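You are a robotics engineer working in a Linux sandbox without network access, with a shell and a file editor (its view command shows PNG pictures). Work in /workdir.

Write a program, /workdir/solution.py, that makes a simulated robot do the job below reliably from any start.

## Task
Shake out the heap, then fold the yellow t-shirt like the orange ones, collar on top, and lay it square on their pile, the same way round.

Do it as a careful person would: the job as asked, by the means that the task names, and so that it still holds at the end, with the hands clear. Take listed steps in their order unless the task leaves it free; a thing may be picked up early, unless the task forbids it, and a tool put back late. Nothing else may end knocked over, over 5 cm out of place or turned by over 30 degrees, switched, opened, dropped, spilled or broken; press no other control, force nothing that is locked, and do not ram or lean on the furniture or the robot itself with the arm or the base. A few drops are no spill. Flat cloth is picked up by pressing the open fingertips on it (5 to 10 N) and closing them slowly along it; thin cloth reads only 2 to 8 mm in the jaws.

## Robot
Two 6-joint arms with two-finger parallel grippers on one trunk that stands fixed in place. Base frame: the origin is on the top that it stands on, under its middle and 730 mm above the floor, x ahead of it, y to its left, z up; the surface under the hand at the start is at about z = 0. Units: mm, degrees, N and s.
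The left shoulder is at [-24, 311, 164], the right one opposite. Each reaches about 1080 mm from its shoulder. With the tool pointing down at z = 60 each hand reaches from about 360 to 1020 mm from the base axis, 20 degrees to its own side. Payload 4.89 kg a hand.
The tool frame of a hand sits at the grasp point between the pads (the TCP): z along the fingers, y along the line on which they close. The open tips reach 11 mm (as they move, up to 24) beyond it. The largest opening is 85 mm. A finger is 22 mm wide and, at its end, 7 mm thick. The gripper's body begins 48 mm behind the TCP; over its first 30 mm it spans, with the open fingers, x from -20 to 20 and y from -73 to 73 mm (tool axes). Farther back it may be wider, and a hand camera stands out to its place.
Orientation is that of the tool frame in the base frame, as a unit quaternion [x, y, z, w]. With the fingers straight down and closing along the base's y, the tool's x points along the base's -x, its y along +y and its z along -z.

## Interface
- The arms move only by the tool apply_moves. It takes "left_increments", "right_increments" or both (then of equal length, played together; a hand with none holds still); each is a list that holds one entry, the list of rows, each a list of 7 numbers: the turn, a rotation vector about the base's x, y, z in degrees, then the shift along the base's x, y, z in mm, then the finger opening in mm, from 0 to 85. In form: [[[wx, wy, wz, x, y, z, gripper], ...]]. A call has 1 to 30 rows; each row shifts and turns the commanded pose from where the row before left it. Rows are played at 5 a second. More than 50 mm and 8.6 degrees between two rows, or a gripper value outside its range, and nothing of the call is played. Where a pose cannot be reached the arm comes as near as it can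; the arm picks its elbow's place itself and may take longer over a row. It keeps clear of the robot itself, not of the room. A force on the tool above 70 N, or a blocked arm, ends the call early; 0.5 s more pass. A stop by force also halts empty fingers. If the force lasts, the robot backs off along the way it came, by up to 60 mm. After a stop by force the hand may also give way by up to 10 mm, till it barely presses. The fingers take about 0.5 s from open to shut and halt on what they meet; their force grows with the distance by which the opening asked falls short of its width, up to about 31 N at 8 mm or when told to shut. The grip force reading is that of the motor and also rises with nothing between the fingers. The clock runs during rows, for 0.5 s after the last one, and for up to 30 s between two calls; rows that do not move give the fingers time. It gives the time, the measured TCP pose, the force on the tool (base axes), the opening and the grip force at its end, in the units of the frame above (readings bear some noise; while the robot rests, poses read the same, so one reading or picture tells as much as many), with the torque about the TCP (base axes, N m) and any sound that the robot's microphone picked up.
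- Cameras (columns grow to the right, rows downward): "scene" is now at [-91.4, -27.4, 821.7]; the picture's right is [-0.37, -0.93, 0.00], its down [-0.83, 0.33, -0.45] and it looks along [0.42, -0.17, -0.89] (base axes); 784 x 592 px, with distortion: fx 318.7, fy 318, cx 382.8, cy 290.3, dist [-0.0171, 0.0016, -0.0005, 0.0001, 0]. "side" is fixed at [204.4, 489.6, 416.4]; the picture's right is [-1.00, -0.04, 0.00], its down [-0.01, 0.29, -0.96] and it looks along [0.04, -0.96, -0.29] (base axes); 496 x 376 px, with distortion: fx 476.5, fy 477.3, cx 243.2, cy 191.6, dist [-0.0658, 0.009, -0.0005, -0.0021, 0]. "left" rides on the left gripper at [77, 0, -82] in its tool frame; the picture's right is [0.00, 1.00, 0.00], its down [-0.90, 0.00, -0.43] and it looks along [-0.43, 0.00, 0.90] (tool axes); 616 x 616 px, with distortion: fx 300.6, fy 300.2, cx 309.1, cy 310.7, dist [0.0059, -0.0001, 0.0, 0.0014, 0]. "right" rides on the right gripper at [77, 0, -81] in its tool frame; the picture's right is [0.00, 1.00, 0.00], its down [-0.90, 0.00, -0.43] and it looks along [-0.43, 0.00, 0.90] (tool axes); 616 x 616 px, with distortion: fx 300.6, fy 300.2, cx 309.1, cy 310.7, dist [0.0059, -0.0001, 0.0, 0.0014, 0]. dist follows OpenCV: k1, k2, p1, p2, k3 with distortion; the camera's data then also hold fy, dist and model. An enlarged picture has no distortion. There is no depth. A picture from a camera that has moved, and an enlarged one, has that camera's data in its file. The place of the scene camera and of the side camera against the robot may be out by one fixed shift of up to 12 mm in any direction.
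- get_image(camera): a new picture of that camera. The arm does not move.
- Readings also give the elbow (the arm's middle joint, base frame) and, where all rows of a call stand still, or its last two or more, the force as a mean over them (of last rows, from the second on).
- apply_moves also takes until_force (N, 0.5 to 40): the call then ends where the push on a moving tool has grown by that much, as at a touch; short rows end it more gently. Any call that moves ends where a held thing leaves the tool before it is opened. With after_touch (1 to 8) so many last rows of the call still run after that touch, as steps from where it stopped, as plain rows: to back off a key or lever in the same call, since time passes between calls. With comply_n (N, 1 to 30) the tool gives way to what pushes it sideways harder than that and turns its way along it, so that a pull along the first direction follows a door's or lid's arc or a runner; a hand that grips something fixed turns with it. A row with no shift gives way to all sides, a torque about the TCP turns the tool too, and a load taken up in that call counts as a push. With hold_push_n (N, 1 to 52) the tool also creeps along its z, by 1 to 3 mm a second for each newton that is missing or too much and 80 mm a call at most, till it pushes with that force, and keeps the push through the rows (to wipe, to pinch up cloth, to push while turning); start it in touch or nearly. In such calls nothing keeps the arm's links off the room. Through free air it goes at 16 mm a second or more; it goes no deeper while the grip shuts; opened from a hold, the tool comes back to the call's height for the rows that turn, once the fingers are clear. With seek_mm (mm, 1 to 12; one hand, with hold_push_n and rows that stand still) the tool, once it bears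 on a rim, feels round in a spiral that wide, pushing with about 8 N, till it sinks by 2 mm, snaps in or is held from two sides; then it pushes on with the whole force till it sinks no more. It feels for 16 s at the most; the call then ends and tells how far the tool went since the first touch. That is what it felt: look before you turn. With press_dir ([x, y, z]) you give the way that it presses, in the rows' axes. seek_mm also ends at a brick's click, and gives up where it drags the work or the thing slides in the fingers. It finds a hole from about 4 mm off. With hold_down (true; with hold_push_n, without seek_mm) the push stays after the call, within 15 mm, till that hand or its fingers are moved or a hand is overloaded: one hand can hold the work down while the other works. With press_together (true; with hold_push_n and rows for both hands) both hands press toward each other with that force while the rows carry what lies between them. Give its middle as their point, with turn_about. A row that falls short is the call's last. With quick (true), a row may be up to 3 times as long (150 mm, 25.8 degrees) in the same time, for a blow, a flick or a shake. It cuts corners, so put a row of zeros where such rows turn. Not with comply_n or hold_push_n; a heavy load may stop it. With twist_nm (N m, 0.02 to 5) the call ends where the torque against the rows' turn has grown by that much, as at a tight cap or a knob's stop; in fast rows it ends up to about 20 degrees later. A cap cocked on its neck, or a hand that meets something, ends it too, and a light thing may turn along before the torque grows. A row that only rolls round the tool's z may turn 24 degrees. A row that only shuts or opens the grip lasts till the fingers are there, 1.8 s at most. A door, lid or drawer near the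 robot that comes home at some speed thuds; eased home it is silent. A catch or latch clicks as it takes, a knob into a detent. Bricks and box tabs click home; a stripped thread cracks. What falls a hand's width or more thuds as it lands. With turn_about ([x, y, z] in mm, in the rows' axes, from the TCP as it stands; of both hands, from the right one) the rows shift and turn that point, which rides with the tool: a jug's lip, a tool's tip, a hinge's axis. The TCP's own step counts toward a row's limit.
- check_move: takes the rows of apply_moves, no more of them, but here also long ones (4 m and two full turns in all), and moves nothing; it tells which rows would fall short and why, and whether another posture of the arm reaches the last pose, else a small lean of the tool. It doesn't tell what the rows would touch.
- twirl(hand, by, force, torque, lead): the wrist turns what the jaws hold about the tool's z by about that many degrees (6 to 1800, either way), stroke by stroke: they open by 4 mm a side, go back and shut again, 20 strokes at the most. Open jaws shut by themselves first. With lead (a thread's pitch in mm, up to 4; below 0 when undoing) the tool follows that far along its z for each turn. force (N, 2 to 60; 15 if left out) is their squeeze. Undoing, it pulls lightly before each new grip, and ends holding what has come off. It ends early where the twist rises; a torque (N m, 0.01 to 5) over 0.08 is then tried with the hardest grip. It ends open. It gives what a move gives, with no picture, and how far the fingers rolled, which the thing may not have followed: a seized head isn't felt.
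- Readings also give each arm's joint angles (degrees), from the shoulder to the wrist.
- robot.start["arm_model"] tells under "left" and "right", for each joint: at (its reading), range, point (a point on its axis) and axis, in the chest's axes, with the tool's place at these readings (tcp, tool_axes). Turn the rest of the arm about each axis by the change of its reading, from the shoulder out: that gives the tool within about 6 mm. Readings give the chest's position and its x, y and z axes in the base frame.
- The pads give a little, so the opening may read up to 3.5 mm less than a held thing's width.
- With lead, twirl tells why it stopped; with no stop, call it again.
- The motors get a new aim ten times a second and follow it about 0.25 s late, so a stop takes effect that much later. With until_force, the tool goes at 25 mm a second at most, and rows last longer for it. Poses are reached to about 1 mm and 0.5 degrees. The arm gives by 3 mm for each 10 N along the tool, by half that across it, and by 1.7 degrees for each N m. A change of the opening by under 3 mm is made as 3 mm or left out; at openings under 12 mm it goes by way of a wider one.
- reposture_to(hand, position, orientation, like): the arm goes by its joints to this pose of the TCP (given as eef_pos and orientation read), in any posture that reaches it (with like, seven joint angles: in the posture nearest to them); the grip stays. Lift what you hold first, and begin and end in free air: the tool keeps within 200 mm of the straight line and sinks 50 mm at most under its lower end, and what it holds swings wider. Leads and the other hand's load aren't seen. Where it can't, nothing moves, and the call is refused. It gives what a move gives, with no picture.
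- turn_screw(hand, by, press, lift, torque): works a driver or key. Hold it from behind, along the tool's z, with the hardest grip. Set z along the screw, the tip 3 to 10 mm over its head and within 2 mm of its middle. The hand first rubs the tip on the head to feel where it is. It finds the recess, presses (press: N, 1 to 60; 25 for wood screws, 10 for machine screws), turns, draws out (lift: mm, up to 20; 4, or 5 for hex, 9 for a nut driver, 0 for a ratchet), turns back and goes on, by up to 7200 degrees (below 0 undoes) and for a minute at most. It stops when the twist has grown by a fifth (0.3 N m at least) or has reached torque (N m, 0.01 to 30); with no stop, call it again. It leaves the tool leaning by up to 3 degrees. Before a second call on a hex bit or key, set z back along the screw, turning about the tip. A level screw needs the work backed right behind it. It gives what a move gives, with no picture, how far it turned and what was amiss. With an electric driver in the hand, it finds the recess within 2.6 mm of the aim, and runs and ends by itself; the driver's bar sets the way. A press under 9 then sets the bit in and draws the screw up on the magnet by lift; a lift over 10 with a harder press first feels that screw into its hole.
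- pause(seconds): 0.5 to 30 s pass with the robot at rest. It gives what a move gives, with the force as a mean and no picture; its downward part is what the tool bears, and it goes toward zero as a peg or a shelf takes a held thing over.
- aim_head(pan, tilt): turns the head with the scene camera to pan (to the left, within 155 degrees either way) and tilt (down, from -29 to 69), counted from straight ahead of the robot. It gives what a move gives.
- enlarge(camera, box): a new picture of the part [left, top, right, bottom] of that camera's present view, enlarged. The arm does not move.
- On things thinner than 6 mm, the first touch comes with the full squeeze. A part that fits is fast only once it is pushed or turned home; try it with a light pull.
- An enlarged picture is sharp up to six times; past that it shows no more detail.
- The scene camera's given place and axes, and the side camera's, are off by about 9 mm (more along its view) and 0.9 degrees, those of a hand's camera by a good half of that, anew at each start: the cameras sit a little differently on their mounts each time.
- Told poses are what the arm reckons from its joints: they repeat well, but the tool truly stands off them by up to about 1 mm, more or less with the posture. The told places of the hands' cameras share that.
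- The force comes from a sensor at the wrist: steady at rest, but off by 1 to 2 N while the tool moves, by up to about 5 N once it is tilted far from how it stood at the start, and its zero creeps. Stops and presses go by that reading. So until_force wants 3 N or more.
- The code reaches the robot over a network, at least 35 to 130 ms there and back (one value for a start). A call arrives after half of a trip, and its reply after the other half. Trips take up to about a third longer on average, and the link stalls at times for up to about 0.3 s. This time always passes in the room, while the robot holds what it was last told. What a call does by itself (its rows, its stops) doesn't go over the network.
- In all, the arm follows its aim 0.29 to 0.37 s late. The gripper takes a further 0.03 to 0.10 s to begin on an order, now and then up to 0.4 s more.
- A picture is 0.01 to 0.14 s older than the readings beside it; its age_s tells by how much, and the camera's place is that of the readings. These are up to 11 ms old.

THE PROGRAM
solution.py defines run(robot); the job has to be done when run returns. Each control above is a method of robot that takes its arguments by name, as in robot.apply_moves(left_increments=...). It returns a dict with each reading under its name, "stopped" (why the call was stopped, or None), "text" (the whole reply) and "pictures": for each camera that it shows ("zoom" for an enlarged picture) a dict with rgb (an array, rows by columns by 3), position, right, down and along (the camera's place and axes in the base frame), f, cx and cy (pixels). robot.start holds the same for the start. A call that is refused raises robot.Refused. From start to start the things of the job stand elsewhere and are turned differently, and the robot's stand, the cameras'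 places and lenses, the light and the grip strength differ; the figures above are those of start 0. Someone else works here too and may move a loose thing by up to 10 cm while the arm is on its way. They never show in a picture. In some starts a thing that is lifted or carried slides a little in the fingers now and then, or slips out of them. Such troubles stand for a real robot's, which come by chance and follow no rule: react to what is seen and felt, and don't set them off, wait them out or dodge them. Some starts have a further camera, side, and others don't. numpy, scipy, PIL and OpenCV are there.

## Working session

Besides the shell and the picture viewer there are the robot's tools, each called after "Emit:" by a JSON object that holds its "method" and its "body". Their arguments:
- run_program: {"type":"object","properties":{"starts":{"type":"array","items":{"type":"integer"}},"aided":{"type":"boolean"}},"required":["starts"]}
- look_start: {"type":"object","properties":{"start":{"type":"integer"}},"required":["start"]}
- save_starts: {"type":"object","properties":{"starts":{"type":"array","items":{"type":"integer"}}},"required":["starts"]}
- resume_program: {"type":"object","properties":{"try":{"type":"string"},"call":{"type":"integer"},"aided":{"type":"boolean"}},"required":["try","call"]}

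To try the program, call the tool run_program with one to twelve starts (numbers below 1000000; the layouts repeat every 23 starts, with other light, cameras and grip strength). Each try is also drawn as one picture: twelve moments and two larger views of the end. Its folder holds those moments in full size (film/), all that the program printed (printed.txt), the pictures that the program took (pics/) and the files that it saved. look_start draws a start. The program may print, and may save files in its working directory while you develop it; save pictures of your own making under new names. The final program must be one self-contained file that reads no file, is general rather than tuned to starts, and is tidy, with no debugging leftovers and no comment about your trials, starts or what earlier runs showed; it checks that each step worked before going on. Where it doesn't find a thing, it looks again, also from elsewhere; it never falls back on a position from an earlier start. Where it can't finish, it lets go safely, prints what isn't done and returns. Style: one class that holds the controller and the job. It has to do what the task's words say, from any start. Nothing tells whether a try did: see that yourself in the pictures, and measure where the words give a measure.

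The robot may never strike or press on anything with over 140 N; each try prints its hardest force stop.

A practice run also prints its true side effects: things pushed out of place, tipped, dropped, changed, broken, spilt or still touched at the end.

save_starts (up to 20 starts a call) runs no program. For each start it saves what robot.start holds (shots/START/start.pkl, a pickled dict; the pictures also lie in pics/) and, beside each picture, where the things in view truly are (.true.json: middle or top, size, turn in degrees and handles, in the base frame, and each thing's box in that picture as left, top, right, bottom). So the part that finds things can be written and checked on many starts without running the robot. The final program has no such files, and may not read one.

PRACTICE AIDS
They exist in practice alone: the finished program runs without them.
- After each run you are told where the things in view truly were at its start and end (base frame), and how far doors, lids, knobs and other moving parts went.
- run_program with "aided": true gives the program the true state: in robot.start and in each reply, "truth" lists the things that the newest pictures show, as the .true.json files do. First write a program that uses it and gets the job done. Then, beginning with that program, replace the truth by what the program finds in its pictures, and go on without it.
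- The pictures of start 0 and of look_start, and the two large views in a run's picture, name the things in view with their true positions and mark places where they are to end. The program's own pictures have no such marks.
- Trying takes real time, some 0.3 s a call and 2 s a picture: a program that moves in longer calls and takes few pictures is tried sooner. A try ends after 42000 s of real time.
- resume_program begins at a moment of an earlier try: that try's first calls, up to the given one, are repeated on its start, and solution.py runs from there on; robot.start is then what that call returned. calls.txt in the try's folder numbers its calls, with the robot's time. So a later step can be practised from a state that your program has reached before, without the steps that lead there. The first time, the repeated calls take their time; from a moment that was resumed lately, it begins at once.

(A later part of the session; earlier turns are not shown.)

```bash
cd /workdir; cat dev/job.py
```

```text
    # ---------------------------------------------------------------- looking

    def withdrawal(self, hand):
        """Waypoints that open a hand and draw it back and up from where it is."""
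        pose = self.pose(hand)
        if pose[2] > 200 and self.grip[hand] > 0:
            return [stop(lean=pose[4:6])] * 3
        back = pose[:3] - 25 * self.axes(pose)[:, 2]
        return [stop(lean=pose[4:6], grip=max(self.grip[hand], self.release_gap), rows=2), stop(back[:2], back[2] + 15, wish=pose[4:6]),
                stop(z=max(back[2] + 70, 140), speed=550)]

    def go_and_look(self):
        """Let go, and take the right hand over the work place and the left one over the pile."""
        views = {"left": stop((self.wall_x - 345, self.wall_y + 840), 430, 0, grip=85, speed=650, wish=(-5, 0)),
                 "right": stop((self.wall_x - 250, self.wall_y + 420), 450, 0, grip=85, speed=650, wish=(0, 0))}
        busy = any(self.pose(h)[2] < 200 or self.grip[h] == 0 for h in HANDS)
        try:
            self.move(**{h: self.withdrawal(h) * busy + [views[h]] for h in HANDS})
        except NoWay:
            self.travel({h: self.withdrawal(h) for h in HANDS})
            self.travel({h: [views[h]] for h in HANDS})

    def search(self, hand, finder):
        """What a finder makes of a hand's picture; if nothing, it looks again from other places."""
        start = self.pose(hand)
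        inward = 1 if hand == "right" else -1
        for shift in (None, (-50, 70 * inward, 60), (-70, -70 * inward, 60), (30, 0, 80)):
            try:
                if shift:
                    self.move(**{hand: [stop(start[:2] + shift[:2], start[2] + shift[2], wish=(shift[0] / 5, 0))]})
                return finder(self.photograph(hand))
            except Trouble as trouble:
                reason = trouble
        raise reason

    def find_shirt(self, picture):
        colours = self.colours(picture, 9.0 if self.sides_folded else 4.0)
        mask = self.shirt_mask(colours)
        unseen = ~colours["known"] & self.on_table(4)
        if (self.morph(mask, cv2.MORPH_DILATE, 5) & unseen).sum() > 60:
            raise Trouble("the yellow shirt is not in full view")
        return mask, (colours["green"] | colours["white"]) & self.morph(mask, cv2.MORPH_ERODE, 7)

    def locate_pile(self):
        def finder(picture):
            self.find_other_heap(picture)
            return self.find_pile(picture, 38.0)

        self.pile = self.search("left", finder)
        self.obstacles["pile"] = (self.pile[0], 145.0, PILE_TOP)

    # ---------------------------------------------------------------- shaking out

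    def carry(self, path):
        """Take both hands, with the cloth between them, through a list of bars."""
        turns = np.cumsum(wrap(np.diff([self.hand_line()[1]] + [bar.line for bar in path])))
        routes = {}
        for hand, side in zip(HANDS, (1, -1)):
            routes[hand] = []
            for bar, turn in zip(path, turns):
                place = bar.middle + side * bar.span / 2 * direction(bar.line)
                facing = self.facing(hand, place)
                yaw = np.clip(self.pose(hand)[3] + turn, facing - 158, facing + 158)
                wish = bar.leans and bar.leans[hand] @ np.stack([direction(bar.line), direction(bar.line - 90)])
                routes[hand].append(stop(place, bar.z, yaw, speed=bar.speed, rows=bar.rows, wish=wish))
        self.move(**routes)
        self.check_hold(*HANDS)

    def hand_line(self):
        """Middle, heading and length of the line from the right hand to the left one."""
        left, right = self.pose("left")[:2], self.pose("right")[:2]
        return (left + right) / 2, heading(left - right), np.linalg.norm(left - right)

    def lift_path(self, middle, line, z, slack):
        """Bars that lift both hands and swing their line round to a heading."""
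        start, first, span = self.hand_line()
        turn = wrap(line - first)
        return [Bar(start + part * (middle - start), first + part * turn, span - slack, 100 + math.sqrt(part) * (z - 100), 500)
                for part in np.linspace(0, 1, 2 + int(abs(turn) / 30))]

    def choose_tip(self, mask, match):
        """The grasp for the right hand alone: best a hem corner, which is likely the tip that hung lowest."""
        middle = self.map_xy[mask].mean(0)
        options = [(tip, out, 3 * fill - np.linalg.norm(tip - middle) / 400) for tip, out, fill in self.find_tips(mask)]
        if self.lowest_tip is not None:
            options = [(tip, out, cost - (np.linalg.norm(tip - self.lowest_tip) < 70)) for tip, out, cost in options]
        if match and match["score"] > 450:
            options += [(tip, out, -1.6 * sure) for (kind, _), (tip, out, sure) in self.find_corners(mask, match).items()
                        if kind == "hem"]
        grasps = [(cost, self.corner_grasp(tip, out)) for tip, out, cost in options] + [(3.0, Grasp(middle, closing_along(0, 90)))]
        return min(grasps, key=lambda option: option[0] + 0.1 * self.setbacks * self.chance.random()
                   + self.pinch_poses({"right": option[1]}, 0.0, alone=True)[1] / 4000)[1]

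    @staticmethod
    def corner_grasp(tip, out, turn=0.0):
        return Grasp(tip - INSET * out, closing_along(heading(out) + 90, heading(out)), turn)

    def shake_and_string_out(self):
        """Shake the shirt in the right hand and lay it in a line; return its far tip, way out and length."""
        lane, end = self.wall_x - 135, self.wall_y + 120
        route = [stop(z=170), stop((lane - 70, end + 350), 590, speed=550)]
        route += [stop(z=z, speed=700) for z in (590, 480, 480, 590, 590, 480, 480, 590)]
        route += [stop((lane - 10, end + 540), 585, speed=450), stop(rows=2), stop((lane, end + 440), 470),
                  stop((lane, end + 70), 70, speed=450), stop((lane, end), 30, speed=350)]
        aside = stop((self.wall_x - 330, self.wall_y + 1030), 430, 0, speed=600)
        watch = stop((self.wall_x - 230, end + 480), 400, 0, grip=85, speed=600)
        self.move(right=route, left=[aside] * (len(route) - 2) + [watch])
        self.check_hold("right")
        mask = self.shirt_mask(self.colours(self.photograph("left"), 6.0))
        here = self.pose("right")[:2]
        tips = self.find_tips(mask)
        if not tips:
            raise Trouble("no corner of the shirt sticks out")
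        tip, out, _ = max(tips, key=lambda found: np.linalg.norm(found[0] - here))
        return tip, out, np.linalg.norm(tip - here)

    def shake_out(self, mask, match):
        """Shake the shirt by one tip after another till it hangs full length, then lay it out by both ends."""
        grasp, self.lowest_tip = self.choose_tip(mask, match), None
        for enough in (485, 485, 460, 420):
            self.pinch({"right": grasp}, clearance=150.0)
            tip, out, length = self.shake_and_string_out()
            grasp = self.corner_grasp(tip, out)
            if length > enough:
                break
            self.move(right=self.withdrawal("right"), left=[stop((self.wall_x - 330, self.wall_y + 1030), 430)])
        else:
            raise Trouble("the shirt stays tangled")
        self.pinch({"left": grasp})
        self.lay_out(self.wall_y + 410, 1, 330.0)
        self.lowest_tip = self.pose("left")[:2]

    def hang(self, middle, height):
        """Lift the shirt with both hands and pull it taut between them; return their span."""
        self.carry(self.lift_path(middle, 90.0, height, 15.0))
        rows = np.zeros((20, 7))
        for _ in range(2):
            rows[:, 4] = min(5.0, (600 - self.hand_line()[2]) / 40)
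            if self.play({"left": rows, "right": -rows}, until_force=3.5) or self.hand_line()[2] > 590:
                break
        self.check_hold(*HANDS)
        return self.hand_line()[2] - 12

    def lay_out(self, y, way, drop):
        """Hang the shirt from both hands, shake it and draw it out over the table, away from the robot or toward it."""
        height, middle = drop + 60, self.wall_x - 250
        span = self.hang(np.array([middle, y]), height)
        near, far = max(self.wall_x - 450, 215), self.wall_x - 70
        first, last = (near, far)[::way]
        path = [(middle, height + dz, 700, 1) for dz in (0, -90, -90, 0, 0)]
        path += [(first, height, 350, 1), (first, min(far - near + 20, drop + 25), 250, 3),
                 (last - 50 * way, 70, 330, 1), (last, 20, 250, 1)]
        self.carry([Bar(np.array([x, y]), 90.0, span, z, speed, rows) for x, z, speed, rows in path])

    # ---------------------------------------------------------------- folding

    def half_width(self):
        """From the shirt's middle line to where its sides are folded."""
        return float(np.clip(self.pile[2][1] / 2 + 4, 98, 112))

    def work_y(self):
        """The middle of a shirt that lies across before the robot, beside the pile."""
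        return float(np.clip(self.pile[0][1] - 385, self.wall_y + 330, self.wall_y + 450))

    def edge_point(self, mask, place, out):
        """Where the cloth ends on the line through a place, going outward."""
        points = place + np.outer(np.arange(-30.0, 31.0), out)
        cols, rows = np.clip(np.rint(self.to_map(points)).astype(int), 0, np.subtract(MAP_SHAPE[::-1], 1)).T
        return points[np.flatnonzero(mask[rows, cols]).max()] if mask[rows, cols].any() else place

    def side_hold(self, mask, match):
        """Grasps at the shoulder and the hem of one side, if both lie free.

        Also tells whether both are on the fold line (else the hem is taken by its corner), and toward
        which x the sleeve will hang once the hands are side by side.
        """
        if not match or match["score"] < 450:
            return None
        (origin, axes), half = match["frame"], self.half_width()
        corners, best, least = self.find_corners(mask, match), None, 3.0
        across = heading(axes[0])
        for side in (-1, 1):
            shoulder_seen = self.agreement(match, (30 * side, 420), (180 * side, 490))
            hem_seen = self.agreement(match, (50 * side, -5), (160 * side, 5))
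            seam_seen = self.agreement(match, (160 * side, 15), (180 * side, 200))
            on_line = min(hem_seen, seam_seen) > 0.6
            if shoulder_seen < 0.5 or not (on_line or ("hem", side) in corners):
                continue
            shoulder = origin + np.array([side * half, np.interp(half, *PATTERN[7:4:-1].T)]) @ axes
            shoulder = self.edge_point(mask, shoulder, axes[1]) - self.edge_inset * axes[1]
            closings = closing_along(*(across + skew for skew in (0, -20, 20) + (() if on_line else (-50, 50, 90))))
            if on_line:
                hem = self.edge_point(mask, origin + side * half * axes[0], -axes[1]) + self.edge_inset * axes[1]
                ends, sure = [Grasp(shoulder, closings), Grasp(hem, closings)], hem_seen + 1
            else:
                tip, out, sure = corners["hem", side]
                ends = [Grasp(shoulder, closings), self.corner_grasp(tip, out)]
            for left, right in (ends, ends[::-1]):
                turn = wrap(90 - heading(left.place - right.place))
                if abs(turn) > 120:
                    continue
                grasps = {"left": left._replace(turn=turn), "right": right._replace(turn=turn)}
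                cost = 3 - shoulder_seen - sure + self.pinch_poses(grasps, 0.0)[1] / 6000
                if cost < least:
                    best, least = (grasps, on_line, 1 if side * direction(across + turn)[0] > 0 else -1), cost
        return best

    def fold_sides(self, way):
        """Held along one fold line, the near sleeve hangs behind; lay down the other one and the body over it."""
        width, y = 2 * self.half_width(), self.work_y()
        crease = self.wall_x - 95 - (width if way < 0 else 0)
        drop = REACH + width / 2 - PLEAT
        turning = width - PLEAT - self.z_depth
        back = width + self.z_back
        first = np.array([crease - way * (back - (drop - turning) - 25), y])
        span = self.hang(first, drop + 25)
        path = [(back - (drop - turning) - 15, drop + 10, 200, 1), (back, turning, self.z_speed, 1), (back, turning, 200, 2),
                (back - 60, turning - 35, self.z_speed, 1), (PLEAT + 45, 62, self.z_speed, 1), (PLEAT + 4, 14, 150, 1)]
        self.sides_folded = True
        self.carry([Bar(np.array([crease - way * behind, y]), 90.0, span, z, speed, rows) for behind, z, speed, rows in path])

    def find_strip(self, mask, motif):
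        """Middle, heading of the collar and size of the shirt, if it lies face up with both sides folded under well."""
        middle, angle, size = self.fit_box(mask, 90.0)
        if motif.sum() < 300:
            return None
        if (self.map_xy[motif].mean(0) - middle) @ direction(angle) < 0:
            angle = wrap(angle + 180)
        local = (self.outline(mask) - middle) @ np.stack([direction(angle), direction(angle + 90)], 1)
        jutting = (np.abs(local) - size / 2).max(0)
        self.note("box", middle, angle, size, jutting)
        if (np.abs(size - [LENGTH - 10, 2 * self.half_width()]) < self.box_tolerance).all() and (jutting < self.box_tolerance).all():
            return middle, angle, size
        return None

    # ---------------------------------------------------------------- stacking

    def stack(self, strip):
        """Lift the shirt by its waist, so that it hangs in two halves, and lay it on the pile, collar up."""
        self.locate_pile()
        waist, collar, (length, width) = strip
        middle, angle, _ = self.pile
        pleat = self.waist_opening / 2 - 2
        ahead, drop, half = direction(angle), length / 2 - pleat, width / 2 - self.waist_inset
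        waist = waist + self.waist_shift * direction(collar)
        end = middle - (length / 4 - pleat - self.end_shift) * ahead
        grasps = {}
        for hand, side in zip(HANDS, (1, -1)):      # the cameras point away from each other
            place = waist + side * half * direction(collar + 90)
            facing = self.facing(hand, place)
            grasps[hand] = Grasp(place, [facing + np.clip(wrap(collar - 90 * side - facing + 20 * side) - 20 * side, -158, 158)])
        self.pinch(grasps, 3.0, self.waist_opening, wait=5, push=self.waist_push)
        start, line, span = self.hand_line()
        span += self.waist_pull

        def leans(inward, forward=0.0):
            return {hand: np.array([pinched[hand] - side * inward, forward]) for hand, side in zip(HANDS, (1, -1))}

        pinched = {hand: self.pose(hand)[4:6] @ direction(line) for hand in HANDS}
        top = PILE_TOP + drop + 30
        first = end + (drop + self.pile_lead) * ahead
        path = [Bar(start, line, span, 50, 200, leans=leans(0)), Bar(start, line, span, drop + 15, 260, leans=leans(self.inward))]
        self.carry(path); self.hanging(); path = []  # DEV
        path += [Bar(start + part * (first - start), line + part * wrap(angle + 90 - line), span, top, 260, leans=leans(self.inward))
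                 for part in (0.25, 0.5, 0.75, 1.0)]
        self.stacked = True
        self.carry(path + [Bar(first, angle + 90, span, top - 18, rows=6, leans=leans(self.inward)),
                           Bar(end + 140 * ahead, angle + 90, span, PILE_TOP + 125, self.lay_speed, leans=leans(self.inward)),
                           Bar(end + 50 * ahead, angle + 90, span, PILE_TOP + 66, self.lay_speed, leans=leans(self.inward / 2, self.final_tilt)),
                           Bar(end, angle + 90, span, PILE_TOP + self.final_z, 130, leans=leans(0, self.final_tilt))])

    # ---------------------------------------------------------------- the job

    def set_down(self):
        """Bring whatever the hands still hold down to the table."""
        held = [h for h in HANDS if self.holds(h) and self.pose(h)[2] > 120]
        if len(held) == 2:
            span, y = self.hand_line()[2] - 10, self.wall_y + 410
            self.carry([Bar(np.array([self.wall_x - back, y]), 90.0, span, z) for back, z in ((290, 330), (130, 30))])
        elif held:
            hand, other = held[0], HANDS[held[0] == "left"]
            self.move(**{other: self.withdrawal(other) + [stop((self.wall_x - 300, self.wall_y + (1030, 150)[hand == "left"]), 430)]})
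            self.move(**{hand: [stop((self.wall_x - 200, self.wall_y + 520)), stop((self.wall_x - 160, self.wall_y + 360), 40)]})

    def next_step(self):
        """Look at the shirt and do what it needs next; tell whether the job is done."""
        self.go_and_look()
        if self.pile is None:
            self.locate_pile()
        mask, motif = self.search("right", self.find_shirt)
        strip = self.find_strip(mask, motif) if self.sides_folded else None
        if strip:
            self.stack(strip)
            return True
        self.sides_folded = False
        match = self.match_pattern(mask)
        hold = self.side_hold(mask, match) if self.spreads < 3 else None
        if hold is None:
            self.spreads = 0
            self.shake_out(mask, match)
            return False
        grasps, on_line, way = hold
        origin, axes = match["frame"]
        face_up = (np.linalg.norm(self.map_xy[motif] - origin - 325 * axes[1], axis=1) < 90).sum() > 25
        self.note("hold", on_line, way, face_up)
        self.spreads += 1
        self.lowest_tip = None
        self.pinch(grasps)
        if on_line and face_up:
            self.fold_sides(way)
        else:
            self.lay_out(self.work_y(), way if face_up else -way, REACH + self.half_width() - PLEAT)
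        return False

    def job(self):
        self.find_walls([self.robot.start["pictures"][h] for h in HANDS])
        while self.state["clock"] < self.time_limit:
            try:
                if self.next_step():
                    break
            except Trouble as trouble:
                self.note("TROUBLE", str(trouble))
                self.setbacks += 1
                if self.setbacks > 8:
                    break
                try:
                    self.set_down()
                except Trouble as trouble:
                    self.note("TROUBLE in set_down", str(trouble))
        self.go_and_look()
```

```bash
cd /workdir; cat dev/survey.py dev/match.py
```

```text
    # ---------------------------------------------------------------- the room

    def table_edge(self, pictures, axis, sign, across):
        """Where the wood ends and a wall begins, along a base axis."""
        scores = []
        for picture in pictures:
            logs, known = self.top_view(picture)
            hue = 2.5 * logs[..., 1] - 1.5 * logs[..., 0] - logs[..., 2]
            lane = (self.map_xy[..., 1 - axis] > across[0]) & (self.map_xy[..., 1 - axis] < across[1])
            hue = np.where(known & lane & (hue < 0.4), hue, np.nan)
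            step = np.roll(hue, 6 * sign, axis) - np.roll(hue, -6 * sign, axis)
            line = np.roll(logs[..., 1], -5 * sign, axis) - logs[..., 1]
            scores.append(np.clip(step, -0.2, 0.2) + 0.15 * np.clip(line, 0, 0.4))
        scores = np.concatenate(scores, 1 - axis)
        profile = np.nansum(scores, 1 - axis) / np.maximum(np.isfinite(scores).sum(1 - axis), 60)
        places = self.map_xy[:, 0, 0] if axis == 0 else self.map_xy[0, :, 1]
        profile[sign * places < 400] = 0
        if profile.max() < 0.06:
            raise Trouble("the edge of the table is not in view")
        near = (np.abs(places - places[profile.argmax()]) < 20) & (profile > 0.6 * profile.max())
        return float(np.average(places[near], weights=profile[near]))

    def find_walls(self, pictures):
        self.wall_x = self.table_edge(pictures, 0, 1, (-520, 150))
        self.wall_y = self.table_edge(pictures, 1, -1, (220, self.wall_x - 30))

    def find_pile(self, picture, height):
        """Middle, heading of the collar end and size (length, width) of the top orange shirt."""
        colours = self.colours(picture, height)
        orange = self.morph(colours["orange"], cv2.MORPH_OPEN, 7)
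        lit = self.hull(self.largest(self.morph(orange, cv2.MORPH_CLOSE, 9)))
        reddish = self.morph(colours["reddish"], cv2.MORPH_OPEN, 3) & self.morph(lit, cv2.MORPH_DILATE, 61)
        pile = self.filled(self.largest(lit | reddish))
        inside = self.morph(pile, cv2.MORPH_ERODE, 21)
        sun, hills = colours["white"] & inside, colours["green"] & inside
        hidden = self.morph(pile, cv2.MORPH_DILATE, 5) & ~colours["known"]
        if pile.sum() * MAP_STEP ** 2 < 25000 or min(sun.sum(), hills.sum()) < 50 or hidden.sum() > 30:
            raise Trouble("the pile is not in full view")
        collar = heading(self.map_xy[sun].mean(0) - self.map_xy[hills].mean(0))
        return self.fit_box(pile, collar)

    def fit_box(self, mask, guess):
        """Middle, heading and size of the rectangle that fits a mask's straight sides best."""
        edge = self.outline(mask)
        best = None
        for angle in guess + np.arange(-15, 15.1, 0.5):
            frame = np.stack([direction(angle), direction(angle + 90)])
            local = edge @ frame.T
            low, high = np.percentile(local, [2, 98], axis=0)
            middle, sides, error = (low + high) / 2, np.zeros((2, 2)), 0.0
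            for axis in (0, 1):
                straight = np.abs(local[:, 1 - axis] - middle[1 - axis]) < 0.4 * (high - low)[1 - axis]
                for end, half in enumerate((local[:, axis] < middle[axis], local[:, axis] >= middle[axis])):
                    values = np.append(local[straight & half, axis], (low, high)[end][axis])
                    sides[end, axis] = np.median(values)
                    error += np.abs(values - sides[end, axis]).mean()
            if best is None or error < best[0]:
                best = error, sides.mean(0) @ frame, float(wrap(angle)), sides[1] - sides[0]
        return best[1:]

    def find_other_heap(self, picture):
        blue = self.largest(self.morph(self.colours(picture, 20.0)["blue"] & (self.map_xy[..., 1] < self.wall_y + 1200),
                                       cv2.MORPH_OPEN, 7))
        if blue.sum() * MAP_STEP ** 2 > 8000:
            middle, radius = cv2.minEnclosingCircle(self.outline(blue).astype(np.float32))
            self.obstacles["other heap"] = (np.array(middle), 0.9 * radius, 125.0)

    # ---------------------------------------------------------------- the shirt's pattern

    @staticmethod
    def frame(origin, angle):
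        """Origin and the rows across, along of a shirt whose collar points to this heading."""
        return np.asarray(origin, float), np.stack([direction(angle - 90), direction(angle)])

    @staticmethod
    def pattern_outline(spacing=6.0):
        """Points round the flat shirt and their outward normals."""
        corners = np.vstack([PATTERN, PATTERN[-2:0:-1] * [-1, 1]])
        points, normals = [], []
        for a, b in zip(corners, np.roll(corners, -1, 0)):
            count = round(np.linalg.norm(b - a) / spacing)
            points.extend(a + np.outer((np.arange(count) + 0.5) / count, b - a))
            normals.extend([unit([b[1] - a[1], a[0] - b[0]])] * count)
        return np.array(points), np.array(normals)

    @staticmethod
    def kinks(line, span):
        """Corners of a closed line and the directions in which they point."""
        back, ahead = unit(np.roll(line, span, 0) - line), unit(np.roll(line, -span, 0) - line)
        sharp = (back * ahead).sum(1)
        peaks = (sharp > -0.75) & (sharp == ndimage.maximum_filter1d(sharp, span + 3, mode="wrap"))
        return line[peaks], -unit(back + ahead)[peaks]

    def match_pattern(self, mask):
        """Where the flat shirt's outline runs along most of the outline that is seen."""
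        inside = mask.astype(np.uint8)
        distance = MAP_STEP * (cv2.distanceTransform(1 - inside, cv2.DIST_L2, 5) - cv2.distanceTransform(inside, cv2.DIST_L2, 5))
        distance = cv2.GaussianBlur(distance, (0, 0), 1.2)
        slope = -unit(np.stack(np.gradient(distance), -1)) @ [1, 1j]
        outline, normals = self.pattern_outline()
        points, facing = outline @ [1, 1j], normals @ [1, 1j]
        own, own_way = (a @ [1, 1j] for a in self.kinks(outline, 4))
        seen, seen_way = (a @ [1, 1j] for a in self.kinks(self.outline(mask), 11))
        if not len(seen):
            return None
        turn = (seen_way[:, None, None] / own_way[:, None] * np.exp([-0.2j, 0.2j])).reshape(-1, 1)
        pivot = np.repeat(seen, 2 * len(own))[:, None]
        local = points - np.tile(np.repeat(own, 2), len(seen))[:, None]
        for width, reach in ((14, 110), (12, 160), (12, 250), (10, 600), (8, 600), (7, 600), (7, 600)):
            arm = turn * local
            cells = np.rint(self.to_map(np.stack([(pivot + arm).real, (pivot + arm).imag], -1))).astype(int)
            cells = np.clip(cells[..., 1], 0, MAP_SHAPE[0] - 1), np.clip(cells[..., 0], 0, MAP_SHAPE[1] - 1)
            error, normal = distance[cells], turn * facing
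            fits = ((slope[cells] * normal.conj()).real > 0.85) * np.exp(-(error / width) ** 2) * (np.abs(local) < reach)
            rates = np.stack([normal.real, normal.imag, (1j * arm * normal.conj()).real / 100], -1)
            weighted = np.swapaxes(rates * fits[..., None], 1, 2)
            step = -np.linalg.solve(weighted @ rates + 0.3 * np.eye(3), weighted @ error[..., None])
            pivot, turn = pivot + step[:, 0] + 1j * step[:, 1], turn * np.exp(0.01j * step[:, 2])
        origin = pivot + turn * (local[:, :1] - points[0])
        cloth = (self.map_xy[::8, ::8][mask[::8, ::8]] @ [1, 1j] - origin) / turn
        across, along = np.abs(cloth.real), cloth.imag
        covered = ((along > -10) & (along < 495 - 0.5 * np.maximum(across - 70, 0))
                   & (across < np.where(along > 260, 285, 185))).mean(1)
        scores = 6 * fits @ np.where(outline[:, 1] > 255, 1.3, 0.7) + 500 * (covered - 1)
        best = scores.argmax()
        return dict(frame=self.frame([origin[best, 0].real, origin[best, 0].imag], np.angle(turn[best, 0], deg=True) + 90),
                    score=scores[best], points=outline, fits=fits[best] > 0.3)

    @staticmethod
    def agreement(match, low, high):
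        """The share of the pattern's outline within a box that is seen in its place."""
        low, high = np.minimum(low, high), np.maximum(low, high)
        return match["fits"][((match["points"] >= low) & (match["points"] <= high)).all(1)].mean()

    def find_tips(self, mask):
        """Points of the outline that stick out: (place, way out, the share of a disc round it that is cloth)."""
        disc = cv2.getStructuringElement(cv2.MORPH_ELLIPSE, (31, 31)).astype(np.float32)
        edge, cloth = self.outline(mask), self.map_xy[mask]
        cols, rows = np.rint(self.to_map(edge)).astype(int).T
        fills = cv2.filter2D(mask.astype(np.float32), -1, disc / disc.sum())[rows, cols]
        fills = ndimage.gaussian_filter1d(fills, 1.5, mode="wrap")
        peaks = (fills < 0.39) & (fills == ndimage.minimum_filter1d(fills, 31, mode="wrap"))
        return [(tip, unit(tip - cloth[np.linalg.norm(cloth - tip, axis=1) < 45].mean(0)), fill)
                for tip, fill in zip(edge[peaks], fills[peaks])]

    def find_corners(self, mask, match):
        """Hem corners and sleeve tips that stick out near their places: (kind, side) -> (tip, way out, how sure)."""
        origin, axes = match["frame"]
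        tips, found = self.find_tips(mask), {}
        for kind, (place, way) in CORNERS.items():
            for side in (-1, 1):
                local = place * [side, 1]
                expected, outward = origin + local @ axes, unit(np.multiply(way, [side, 1]) @ axes)
                for tip, out, _ in tips:
                    miss = np.linalg.norm(tip - expected)
                    sure = max(self.agreement(match, local - 90, local + 90), 0.6) - miss / 200
                    sure -= 0.3 * (1 - out @ outward)
                    if miss < 130 and sure > found.get((kind, side), (0, 0, 0.15))[2]:
                        found[kind, side] = tip, out, sure
        return found
```

```bash
cd /workdir; cat dev/log.py dev/e4.py dev/e7.py dev/build.py dev/m.sh; cat tmp/common.py tmp/fin.py; ls runs; cat runs/014*/log.txt
```

```text
import time, traceback
class Logged(ShirtFolder):
    release_gap=34.; box_tolerance=45.; time_limit=190.; trail=0; edge_inset=16.
    z_depth=15.; z_back=10.; z_speed=200.; waist_inset=44.; waist_opening=60.; waist_push=9.; pile_lead=55.; end_shift=-3.; waist_shift=5.; inward=9.; split=1; waist_pull=3.; lay_speed=200.; peel=0.; final_tilt=20.; final_z=20.
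    def note(self,*a):
        with open('log.txt','a') as f: print(*[np.round(x,2).tolist() if isinstance(x,(np.ndarray,float,np.floating)) else x for x in a],file=f)
    n=0
    def hanging(self): pass
    def call(self,name,**k):
        t=time.time(); r=super().call(name,**k); self.n+=1
        o={a:b for a,b in k.items() if 'increments' not in a and a!='quick'}
        rows=[len(b[0]) for a,b in k.items() if 'increments' in a][:1]
        text=[l for l in r.get('text','').split('\n') if l and not l.startswith(('left_','right_','clock','chest','head pan','truth'))]
        self.note(f"#{self.n} t={r.get('clock')} real={time.time()-t:.0f} {name} {rows} {o}", 'STOP '+str(r['stopped']) if r.get('stopped') else '', ' | '.join(text)[:400] if name=='apply_moves' else '')
        if name=='apply_moves':
            for h in HANDS:
                if h+'_increments' in k: self.note('     ',h,self.pose(h).round().astype(int).tolist(),'F',self.force(h),'gap',self.gap(h))
        return r
    def check_gaps(self,hand,gaps,rows):
        if gaps.min()<5:
            i=gaps.argmin(); k=int(np.argmin([p[i].min() for p in self.parts])); name=(['joint','wallx','wally','table','self','mast']+list(self.obstacles)+['arm'])[k]; j=int(self.parts[k][i].argmin())
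            self.note('      tight',hand,round(float(gaps.min())),name,divmod(j,18) if name=='arm' else divmod(j,10) if name=='self' else j,'row',int(i),'of',len(rows),rows[i].round().astype(int).tolist())
        super().check_gaps(hand,gaps,rows)
    plans=[]
    def plan(self,routes):
        p=super().plan(routes); self.plans.append({h:(p[h][:,:6] if h in p else self.pose(h)[None]).round(1).tolist() for h in HANDS}); return p
    def match_pattern(self,mask):
        m=super().match_pattern(mask)
        if m: self.note('match',round(m['score']),m['frame'][0].round(),round(heading(m['frame'][1][1]),1),{k:(v[0].round().tolist(),round(float(v[2]),2)) for k,v in self.find_corners(mask,m).items()})
        return m
    def pinch(self,grasps,*a,**k):
        self.note('pinch',{h:g.place.round().tolist() for h,g in grasps.items()}); super().pinch(grasps,*a,**k)
    def hang(self,*a):
        r=super().hang(*a); self.note('span',r); return r
for _n in ('shake_out','lay_out','fold_sides','stack','set_down'):
    def _w(self,*a,_n=_n): self.note('==',_n,self.state['clock']); return getattr(ShirtFolder,_n)(self,*a)
    setattr(Logged,_n,_w)

class Enough(Exception): pass
class Exp(Logged):
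    lays=0
    def pic(self,c): return self.call('get_image',camera=c)['pictures'][c]
    def views(self):
        self.pic('scene')
        if 'side' in self.robot.start['pictures']: self.pic('side')
    def locate_pile(self):
        super().locate_pile(); self.note('pile',*self.pile)
    def shake_and_string_out(self):
        r=super().shake_and_string_out(); self.note('trailing',*r); return r
    def shake_out(self,*a):
        if self.state['clock']>115: raise Enough()
        super().shake_out(*a)
    def play(self,inc,**o):
        if self.state['clock']>(185 if self.sides_folded else 150): raise Enough()
        r=super().play(inc,**o)
        if 'until_force' in o: self.views()
        if 'hold_push_n' in o and len(inc)==2:
            for h in inc: self.pic(h)
        return r
    def go_and_look(self):
        if self.sides_folded and self.holds('left') and self.holds('right'):
            for c in ('left','right'): self.pic(c)
            self.views()
        super().go_and_look()

def run(robot):
    f=Exp(robot); sid=start_id(robot.start); f.note('START',sid)
    for k,v in VARIANTS.get(sid,{}).items(): setattr(f,k,v)
    try:
        f.call('aim_head',pan=-20,tilt=55)
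        f.job(); f.pic('left'); f.pic('right'); print('done',f.stacked,f.state['clock'])
    except Exception as e:
        f.note(traceback.format_exc()); print('FAIL',f.state.get('clock'),repr(e)[:100])
    f.views()
    import json; json.dump(f.plans,open('plans.json','w')); f.plans.clear()
B=dict(box_tolerance=200.,trail=0)
VARIANTS={0:B, 2:dict(B,z_depth=30.), 3:dict(B,z_speed=120.,peel=120.), 5:dict(B,trail=1,z_depth=0.), 6:dict(B,z_depth=30.,z_back=30.,waist_opening=30.),
 9:dict(B,trail=1,peel=120.), 10:dict(B,z_back=30.,pile_lead=55.), 13:dict(B,z_depth=30.,z_speed=120.), 14:dict(B,z_speed=300.,waist_opening=30.), 17:dict(B,trail=1,z_back=-10.),
 19:dict(B,waist_inset=26.), 20:dict(B,z_depth=0.,z_back=30.,final_tilt=0.)}

class Exp(Logged):
    def pic(self,c):
        try: return self.call('get_image',camera=c)['pictures'][c]
        except Exception: pass
    def views(self):
        for c in ('scene','side'): self.pic(c)
    def hanging(self): self.views()
    def locate_pile(self):
        super().locate_pile(); self.note('pile',*self.pile)
def run(robot):
    import os
    st=robot.start; keys=list(st)
    st.setdefault('chest position',[0.,0.,164.])
    if 'arm_model' not in st: st['arm_model']={'left':{'point':[[60.,420.,0.]]},'right':{'point':[[60.,-420.,0.]]}}
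    f=Exp(robot); f.wall_x,f.wall_y=WALLS; f.sides_folded=True; f.box_tolerance=200.
    f.note('KEYS',keys,time.time(),os.getcwd(),os.path.exists('/workdir/dev/e7.py'),f.shoulder)
    for k,v in VARIANT.items(): setattr(f,k,v)
    try:
        f.locate_pile(); f.stack(f.find_strip(*f.search('right',f.find_shirt))); f.go_and_look(); f.pic('left'); f.pic('right')
    except Exception as e:
        f.note(traceback.format_exc()); print('FAIL',f.state.get('clock'),repr(e)[:100])
    f.views(); f.note('END',time.time())
WALLS=(646.,-656.)
VARIANT={}
import sys
parts=sys.argv[2:]
open(sys.argv[1],'w').write(''.join(open(f'/workdir/dev/{p}.py').read() for p in parts))
#!/bin/bash
# usage: m.sh EXP starts...
cd /workdir; e=$1; shift
python3 dev/build.py tmp/sol.py head ctl survey match job log ids $e && echo "$@" | tr ' ' '\n' | OMP_NUM_THREADS=1 OPENBLAS_NUM_THREADS=1 xargs -P2 -I{} python3 dev/runmock.py tmp/sol.py {}
import sys,importlib.util,json,pickle,glob,re,numpy as np,cv2
sys.path[:0]=['/workdir/dev','/workdir/tmp']
from geo import *; from mont import mont; from looks import events
spec=importlib.util.spec_from_file_location('sol','/workdir/tmp/sol.py'); m=importlib.util.module_from_spec(spec); spec.loader.exec_module(m)
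LAY=json.load(open('/workdir/dev/layouts.json'))
class R:
    def __init__(s,k): s.start=pickle.load(open(f'/workdir/shots/{k if k<26 else k%23}/start.pkl','rb'))
def folder(k):
    f=m.ShirtFolder(R(k)); f.note=lambda *a:None; f.wall_x,f.wall_y=LAY[str(k%23)]['wall']
    for a,b in vars(m.Logged).items():
        if isinstance(b,(int,float)): setattr(f,a,b)
    return f
def pic(e):
    p=load_pic(e['file']); p['last_row']=455; return p
def showmap(f,im,xr,yr):
    (c0,r0),(c1,r1)=f.to_map([[xr[1],yr[1]],[xr[0],yr[0]]]).astype(int); return im[max(r0,0):r1,max(c0,0):c1]
from common import *
ims=[];lab=[]
for d in sys.argv[1:]:
    ev=events('/workdir/runs/'+d)
    e=[e for e in ev if e['cam']=='left'][-1]; pl=[x for x in open('/workdir/runs/'+d+'/log.txt') if x.startswith('pile')][-1]; px,py=eval(pl[5:pl.index(']')+1])
    ims+=[ortho(load_pic(e['file']),62,(px-180,px+180),(py-200,py+200),0.8)]; lab+=[d]
    sides=[e for e in ev if e['cam']=='side' and e['file']]
    ims+=[cv2.imread(sides[0]['file'])[60:330,:300]]; lab+=['']
    fl=sorted(glob.glob(f'/workdir/runs/{d}/film/*.png')); print(len(fl),fl[-5:])
    for k in (8,9,10): ims.append(cv2.imread(fl[k])[130:480,150:540]); lab.append(k)
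mont(ims,'/workdir/tmp/m1.png',5,400,lab)
002_start1
004_start0
005_start0
005_start10
005_start12
005_start14
005_start15
005_start2
005_start3
005_start5
005_start6
005_start7
005_start8
005_start9
006_start0
006_start10
006_start12
006_start13
006_start2
006_start22
006_start3
006_start5
006_start6
006_start7
006_start8
006_start9
007_start0
008_start0
008_start12
008_start13
008_start19
008_start2
008_start22
008_start3
008_start5
008_start6
008_start7
008_start8
008_start9
009_start0
009_start2
009_start3
009_start5
010_start0
010_start10
010_start13
010_start14
010_start17
010_start19
010_start2
010_start20
010_start3
010_start5
010_start6
010_start9
011_start20
012_start10
013_start10
014_start10
KEYS ['stopped', 'text', 'clock', 'left_eef_pos', 'left_orientation', 'left_force', 'left_moment', 'left_finger_gap', 'left_grasp_force', 'left_joint angles', 'left_elbow', 'right_eef_pos', 'right_orientation', 'right_force', 'right_moment', 'right_finger_gap', 'right_grasp_force', 'right_joint angles', 'right_elbow', "left joints allow a turn about the tool's z of", "right joints allow a turn about the tool's z of", 'chest position', 'chest axes', 'head pan, tilt', 'pictures', 'arm_model'] 1798701254.03 /workdir/runs/014_start10 True {'left': array([ 59.9, 419.8, 163.8]), 'right': array([  59.9, -420.2,  163.8])}
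#1 t=None real=2 get_image [] {'camera': 'left'}  
pile [235.98, 123.63] -2.31 [230.06, 204.25]
#2 t=None real=2 get_image [] {'camera': 'right'}  
box [441.07, -253.45] 88.5 [474.57, 196.31] [12.75, 14.4]
== stack 146.5
#3 t=None real=1 get_image [] {'camera': 'left'}  
pile [236.05, 122.4] -2.21 [230.22, 203.12]
pinch {'left': [387.0, -247.0], 'right': [495.0, -250.0]}
#4 t=150.0 real=16 apply_moves [11] {}  left joints allow a turn about the tool's z of: [230.0, -110.0] | right joints allow a turn about the tool's z of: [330.0, -10.0]
      left [387, -247, 9, -1, 20, 0] F [0.4, -0.6, -0.5] gap 60.5
      right [495, -250, 7, 163, -9, 3] F [-1.0, 0.2, 1.2] gap 60.5
#5 t=154.5 real=106 apply_moves [12] {'hold_push_n': 9.0}  left joints allow a turn about the tool's z of: [230.0, -110.0] | right joints allow a turn about the tool's z of: [330.0, -10.0]
      left [391, -248, 7, -1, 20, -1] F [0.5, -1.1, 9.4] gap 11.9
      right [496, -249, 6, 162, -9, 3] F [-1.3, 0.3, 8.8] gap 11.9
#6 t=160.4 real=160 apply_moves [2] {}  left joints allow a turn about the tool's z of: [230.0, -110.0] | right joints allow a turn about the tool's z of: [330.0, -10.0]
      left [391, -248, 7, -1, 20, 0] F [1.3, 0.8, 9.1] gap 6.8
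      right [496, -249, 6, 162, -9, 3] F [-0.6, 1.8, 11.0] gap 7.3
#7 t=162.1 real=40 apply_moves [5] {}  left joints allow a turn about the tool's z of: [230.0, -110.0] | right joints allow a turn about the tool's z of: [330.0, -10.0]
      left [388, -247, 221, -1, 28, 0] F [0.5, -0.5, -1.0] gap 6.5
      right [496, -249, 224, 163, -8, 0] F [-1.3, 0.5, -0.1] gap 6.8
#8 t=None real=4 get_image [] {'camera': 'scene'}  
#9 t=None real=3 get_image [] {'camera': 'side'}  
#10 t=168.3 real=139 apply_moves [25] {}  left joints allow a turn about the tool's z of: [120.0, -220.0] | right joints allow a turn about the tool's z of: [170.0, -170.0]
      left [145, 180, 68, -92, 9, -1] F [0.1, -0.9, 0.0] gap 6.5
      right [141, 71, 67, 72, 11, 8] F [0.5, 1.1, 1.2] gap 6.5
#11 t=171.3 real=43 apply_moves [9] {}  left joints allow a turn about the tool's z of: [190.0, -150.0] | right joints allow a turn about the tool's z of: [160.0, -180.0]
      left [301, 184, 429, 0, -5, 0] F [-1.2, 0.5, 0.4] gap 85.3
      right [396, -236, 450, 0, 0, 0] F [-0.7, 0.7, 0.3] gap 85.3
#12 t=None real=2 get_image [] {'camera': 'left'}  
#13 t=None real=1 get_image [] {'camera': 'right'}  
#14 t=None real=2 get_image [] {'camera': 'scene'}  
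#15 t=None real=1 get_image [] {'camera': 'side'}  
END 1798701776.65
```

```bash
cd /workdir/tmp; python3 fin.py 014_start10; ls ../runs/014_start10 ../runs/014_start10/*
```

```text
12 ['/workdir/runs/014_start10/film/07_171s.png', '/workdir/runs/014_start10/film/08_172s.png', '/workdir/runs/014_start10/film/09_172s.png', '/workdir/runs/014_start10/film/10_172s.png', '/workdir/runs/014_start10/film/11_172s.png']
../runs/014_start10/calls.txt
../runs/014_start10/film.png
../runs/014_start10/log.txt
../runs/014_start10/printed.txt
../runs/014_start10/solution.py

../runs/014_start10:
calls.txt
film
film.png
log.txt
pics
printed.txt
solution.py

../runs/014_start10/film:
00_143s.png
01_143s.png
02_155s.png
03_155s.png
04_162s.png
05_162s.png
06_171s.png
07_171s.png
08_172s.png
09_172s.png
10_172s.png
11_172s.png

../runs/014_start10/pics:
085_left.json
085_left.png
086_right.json
086_right.png
087_left.json
087_left.png
093_scene.json
093_scene.png
094_side.json
094_side.png
098_left.json
098_left.png
099_right.json
099_right.png
100_scene.json
100_scene.png
101_side.json
101_side.png
```

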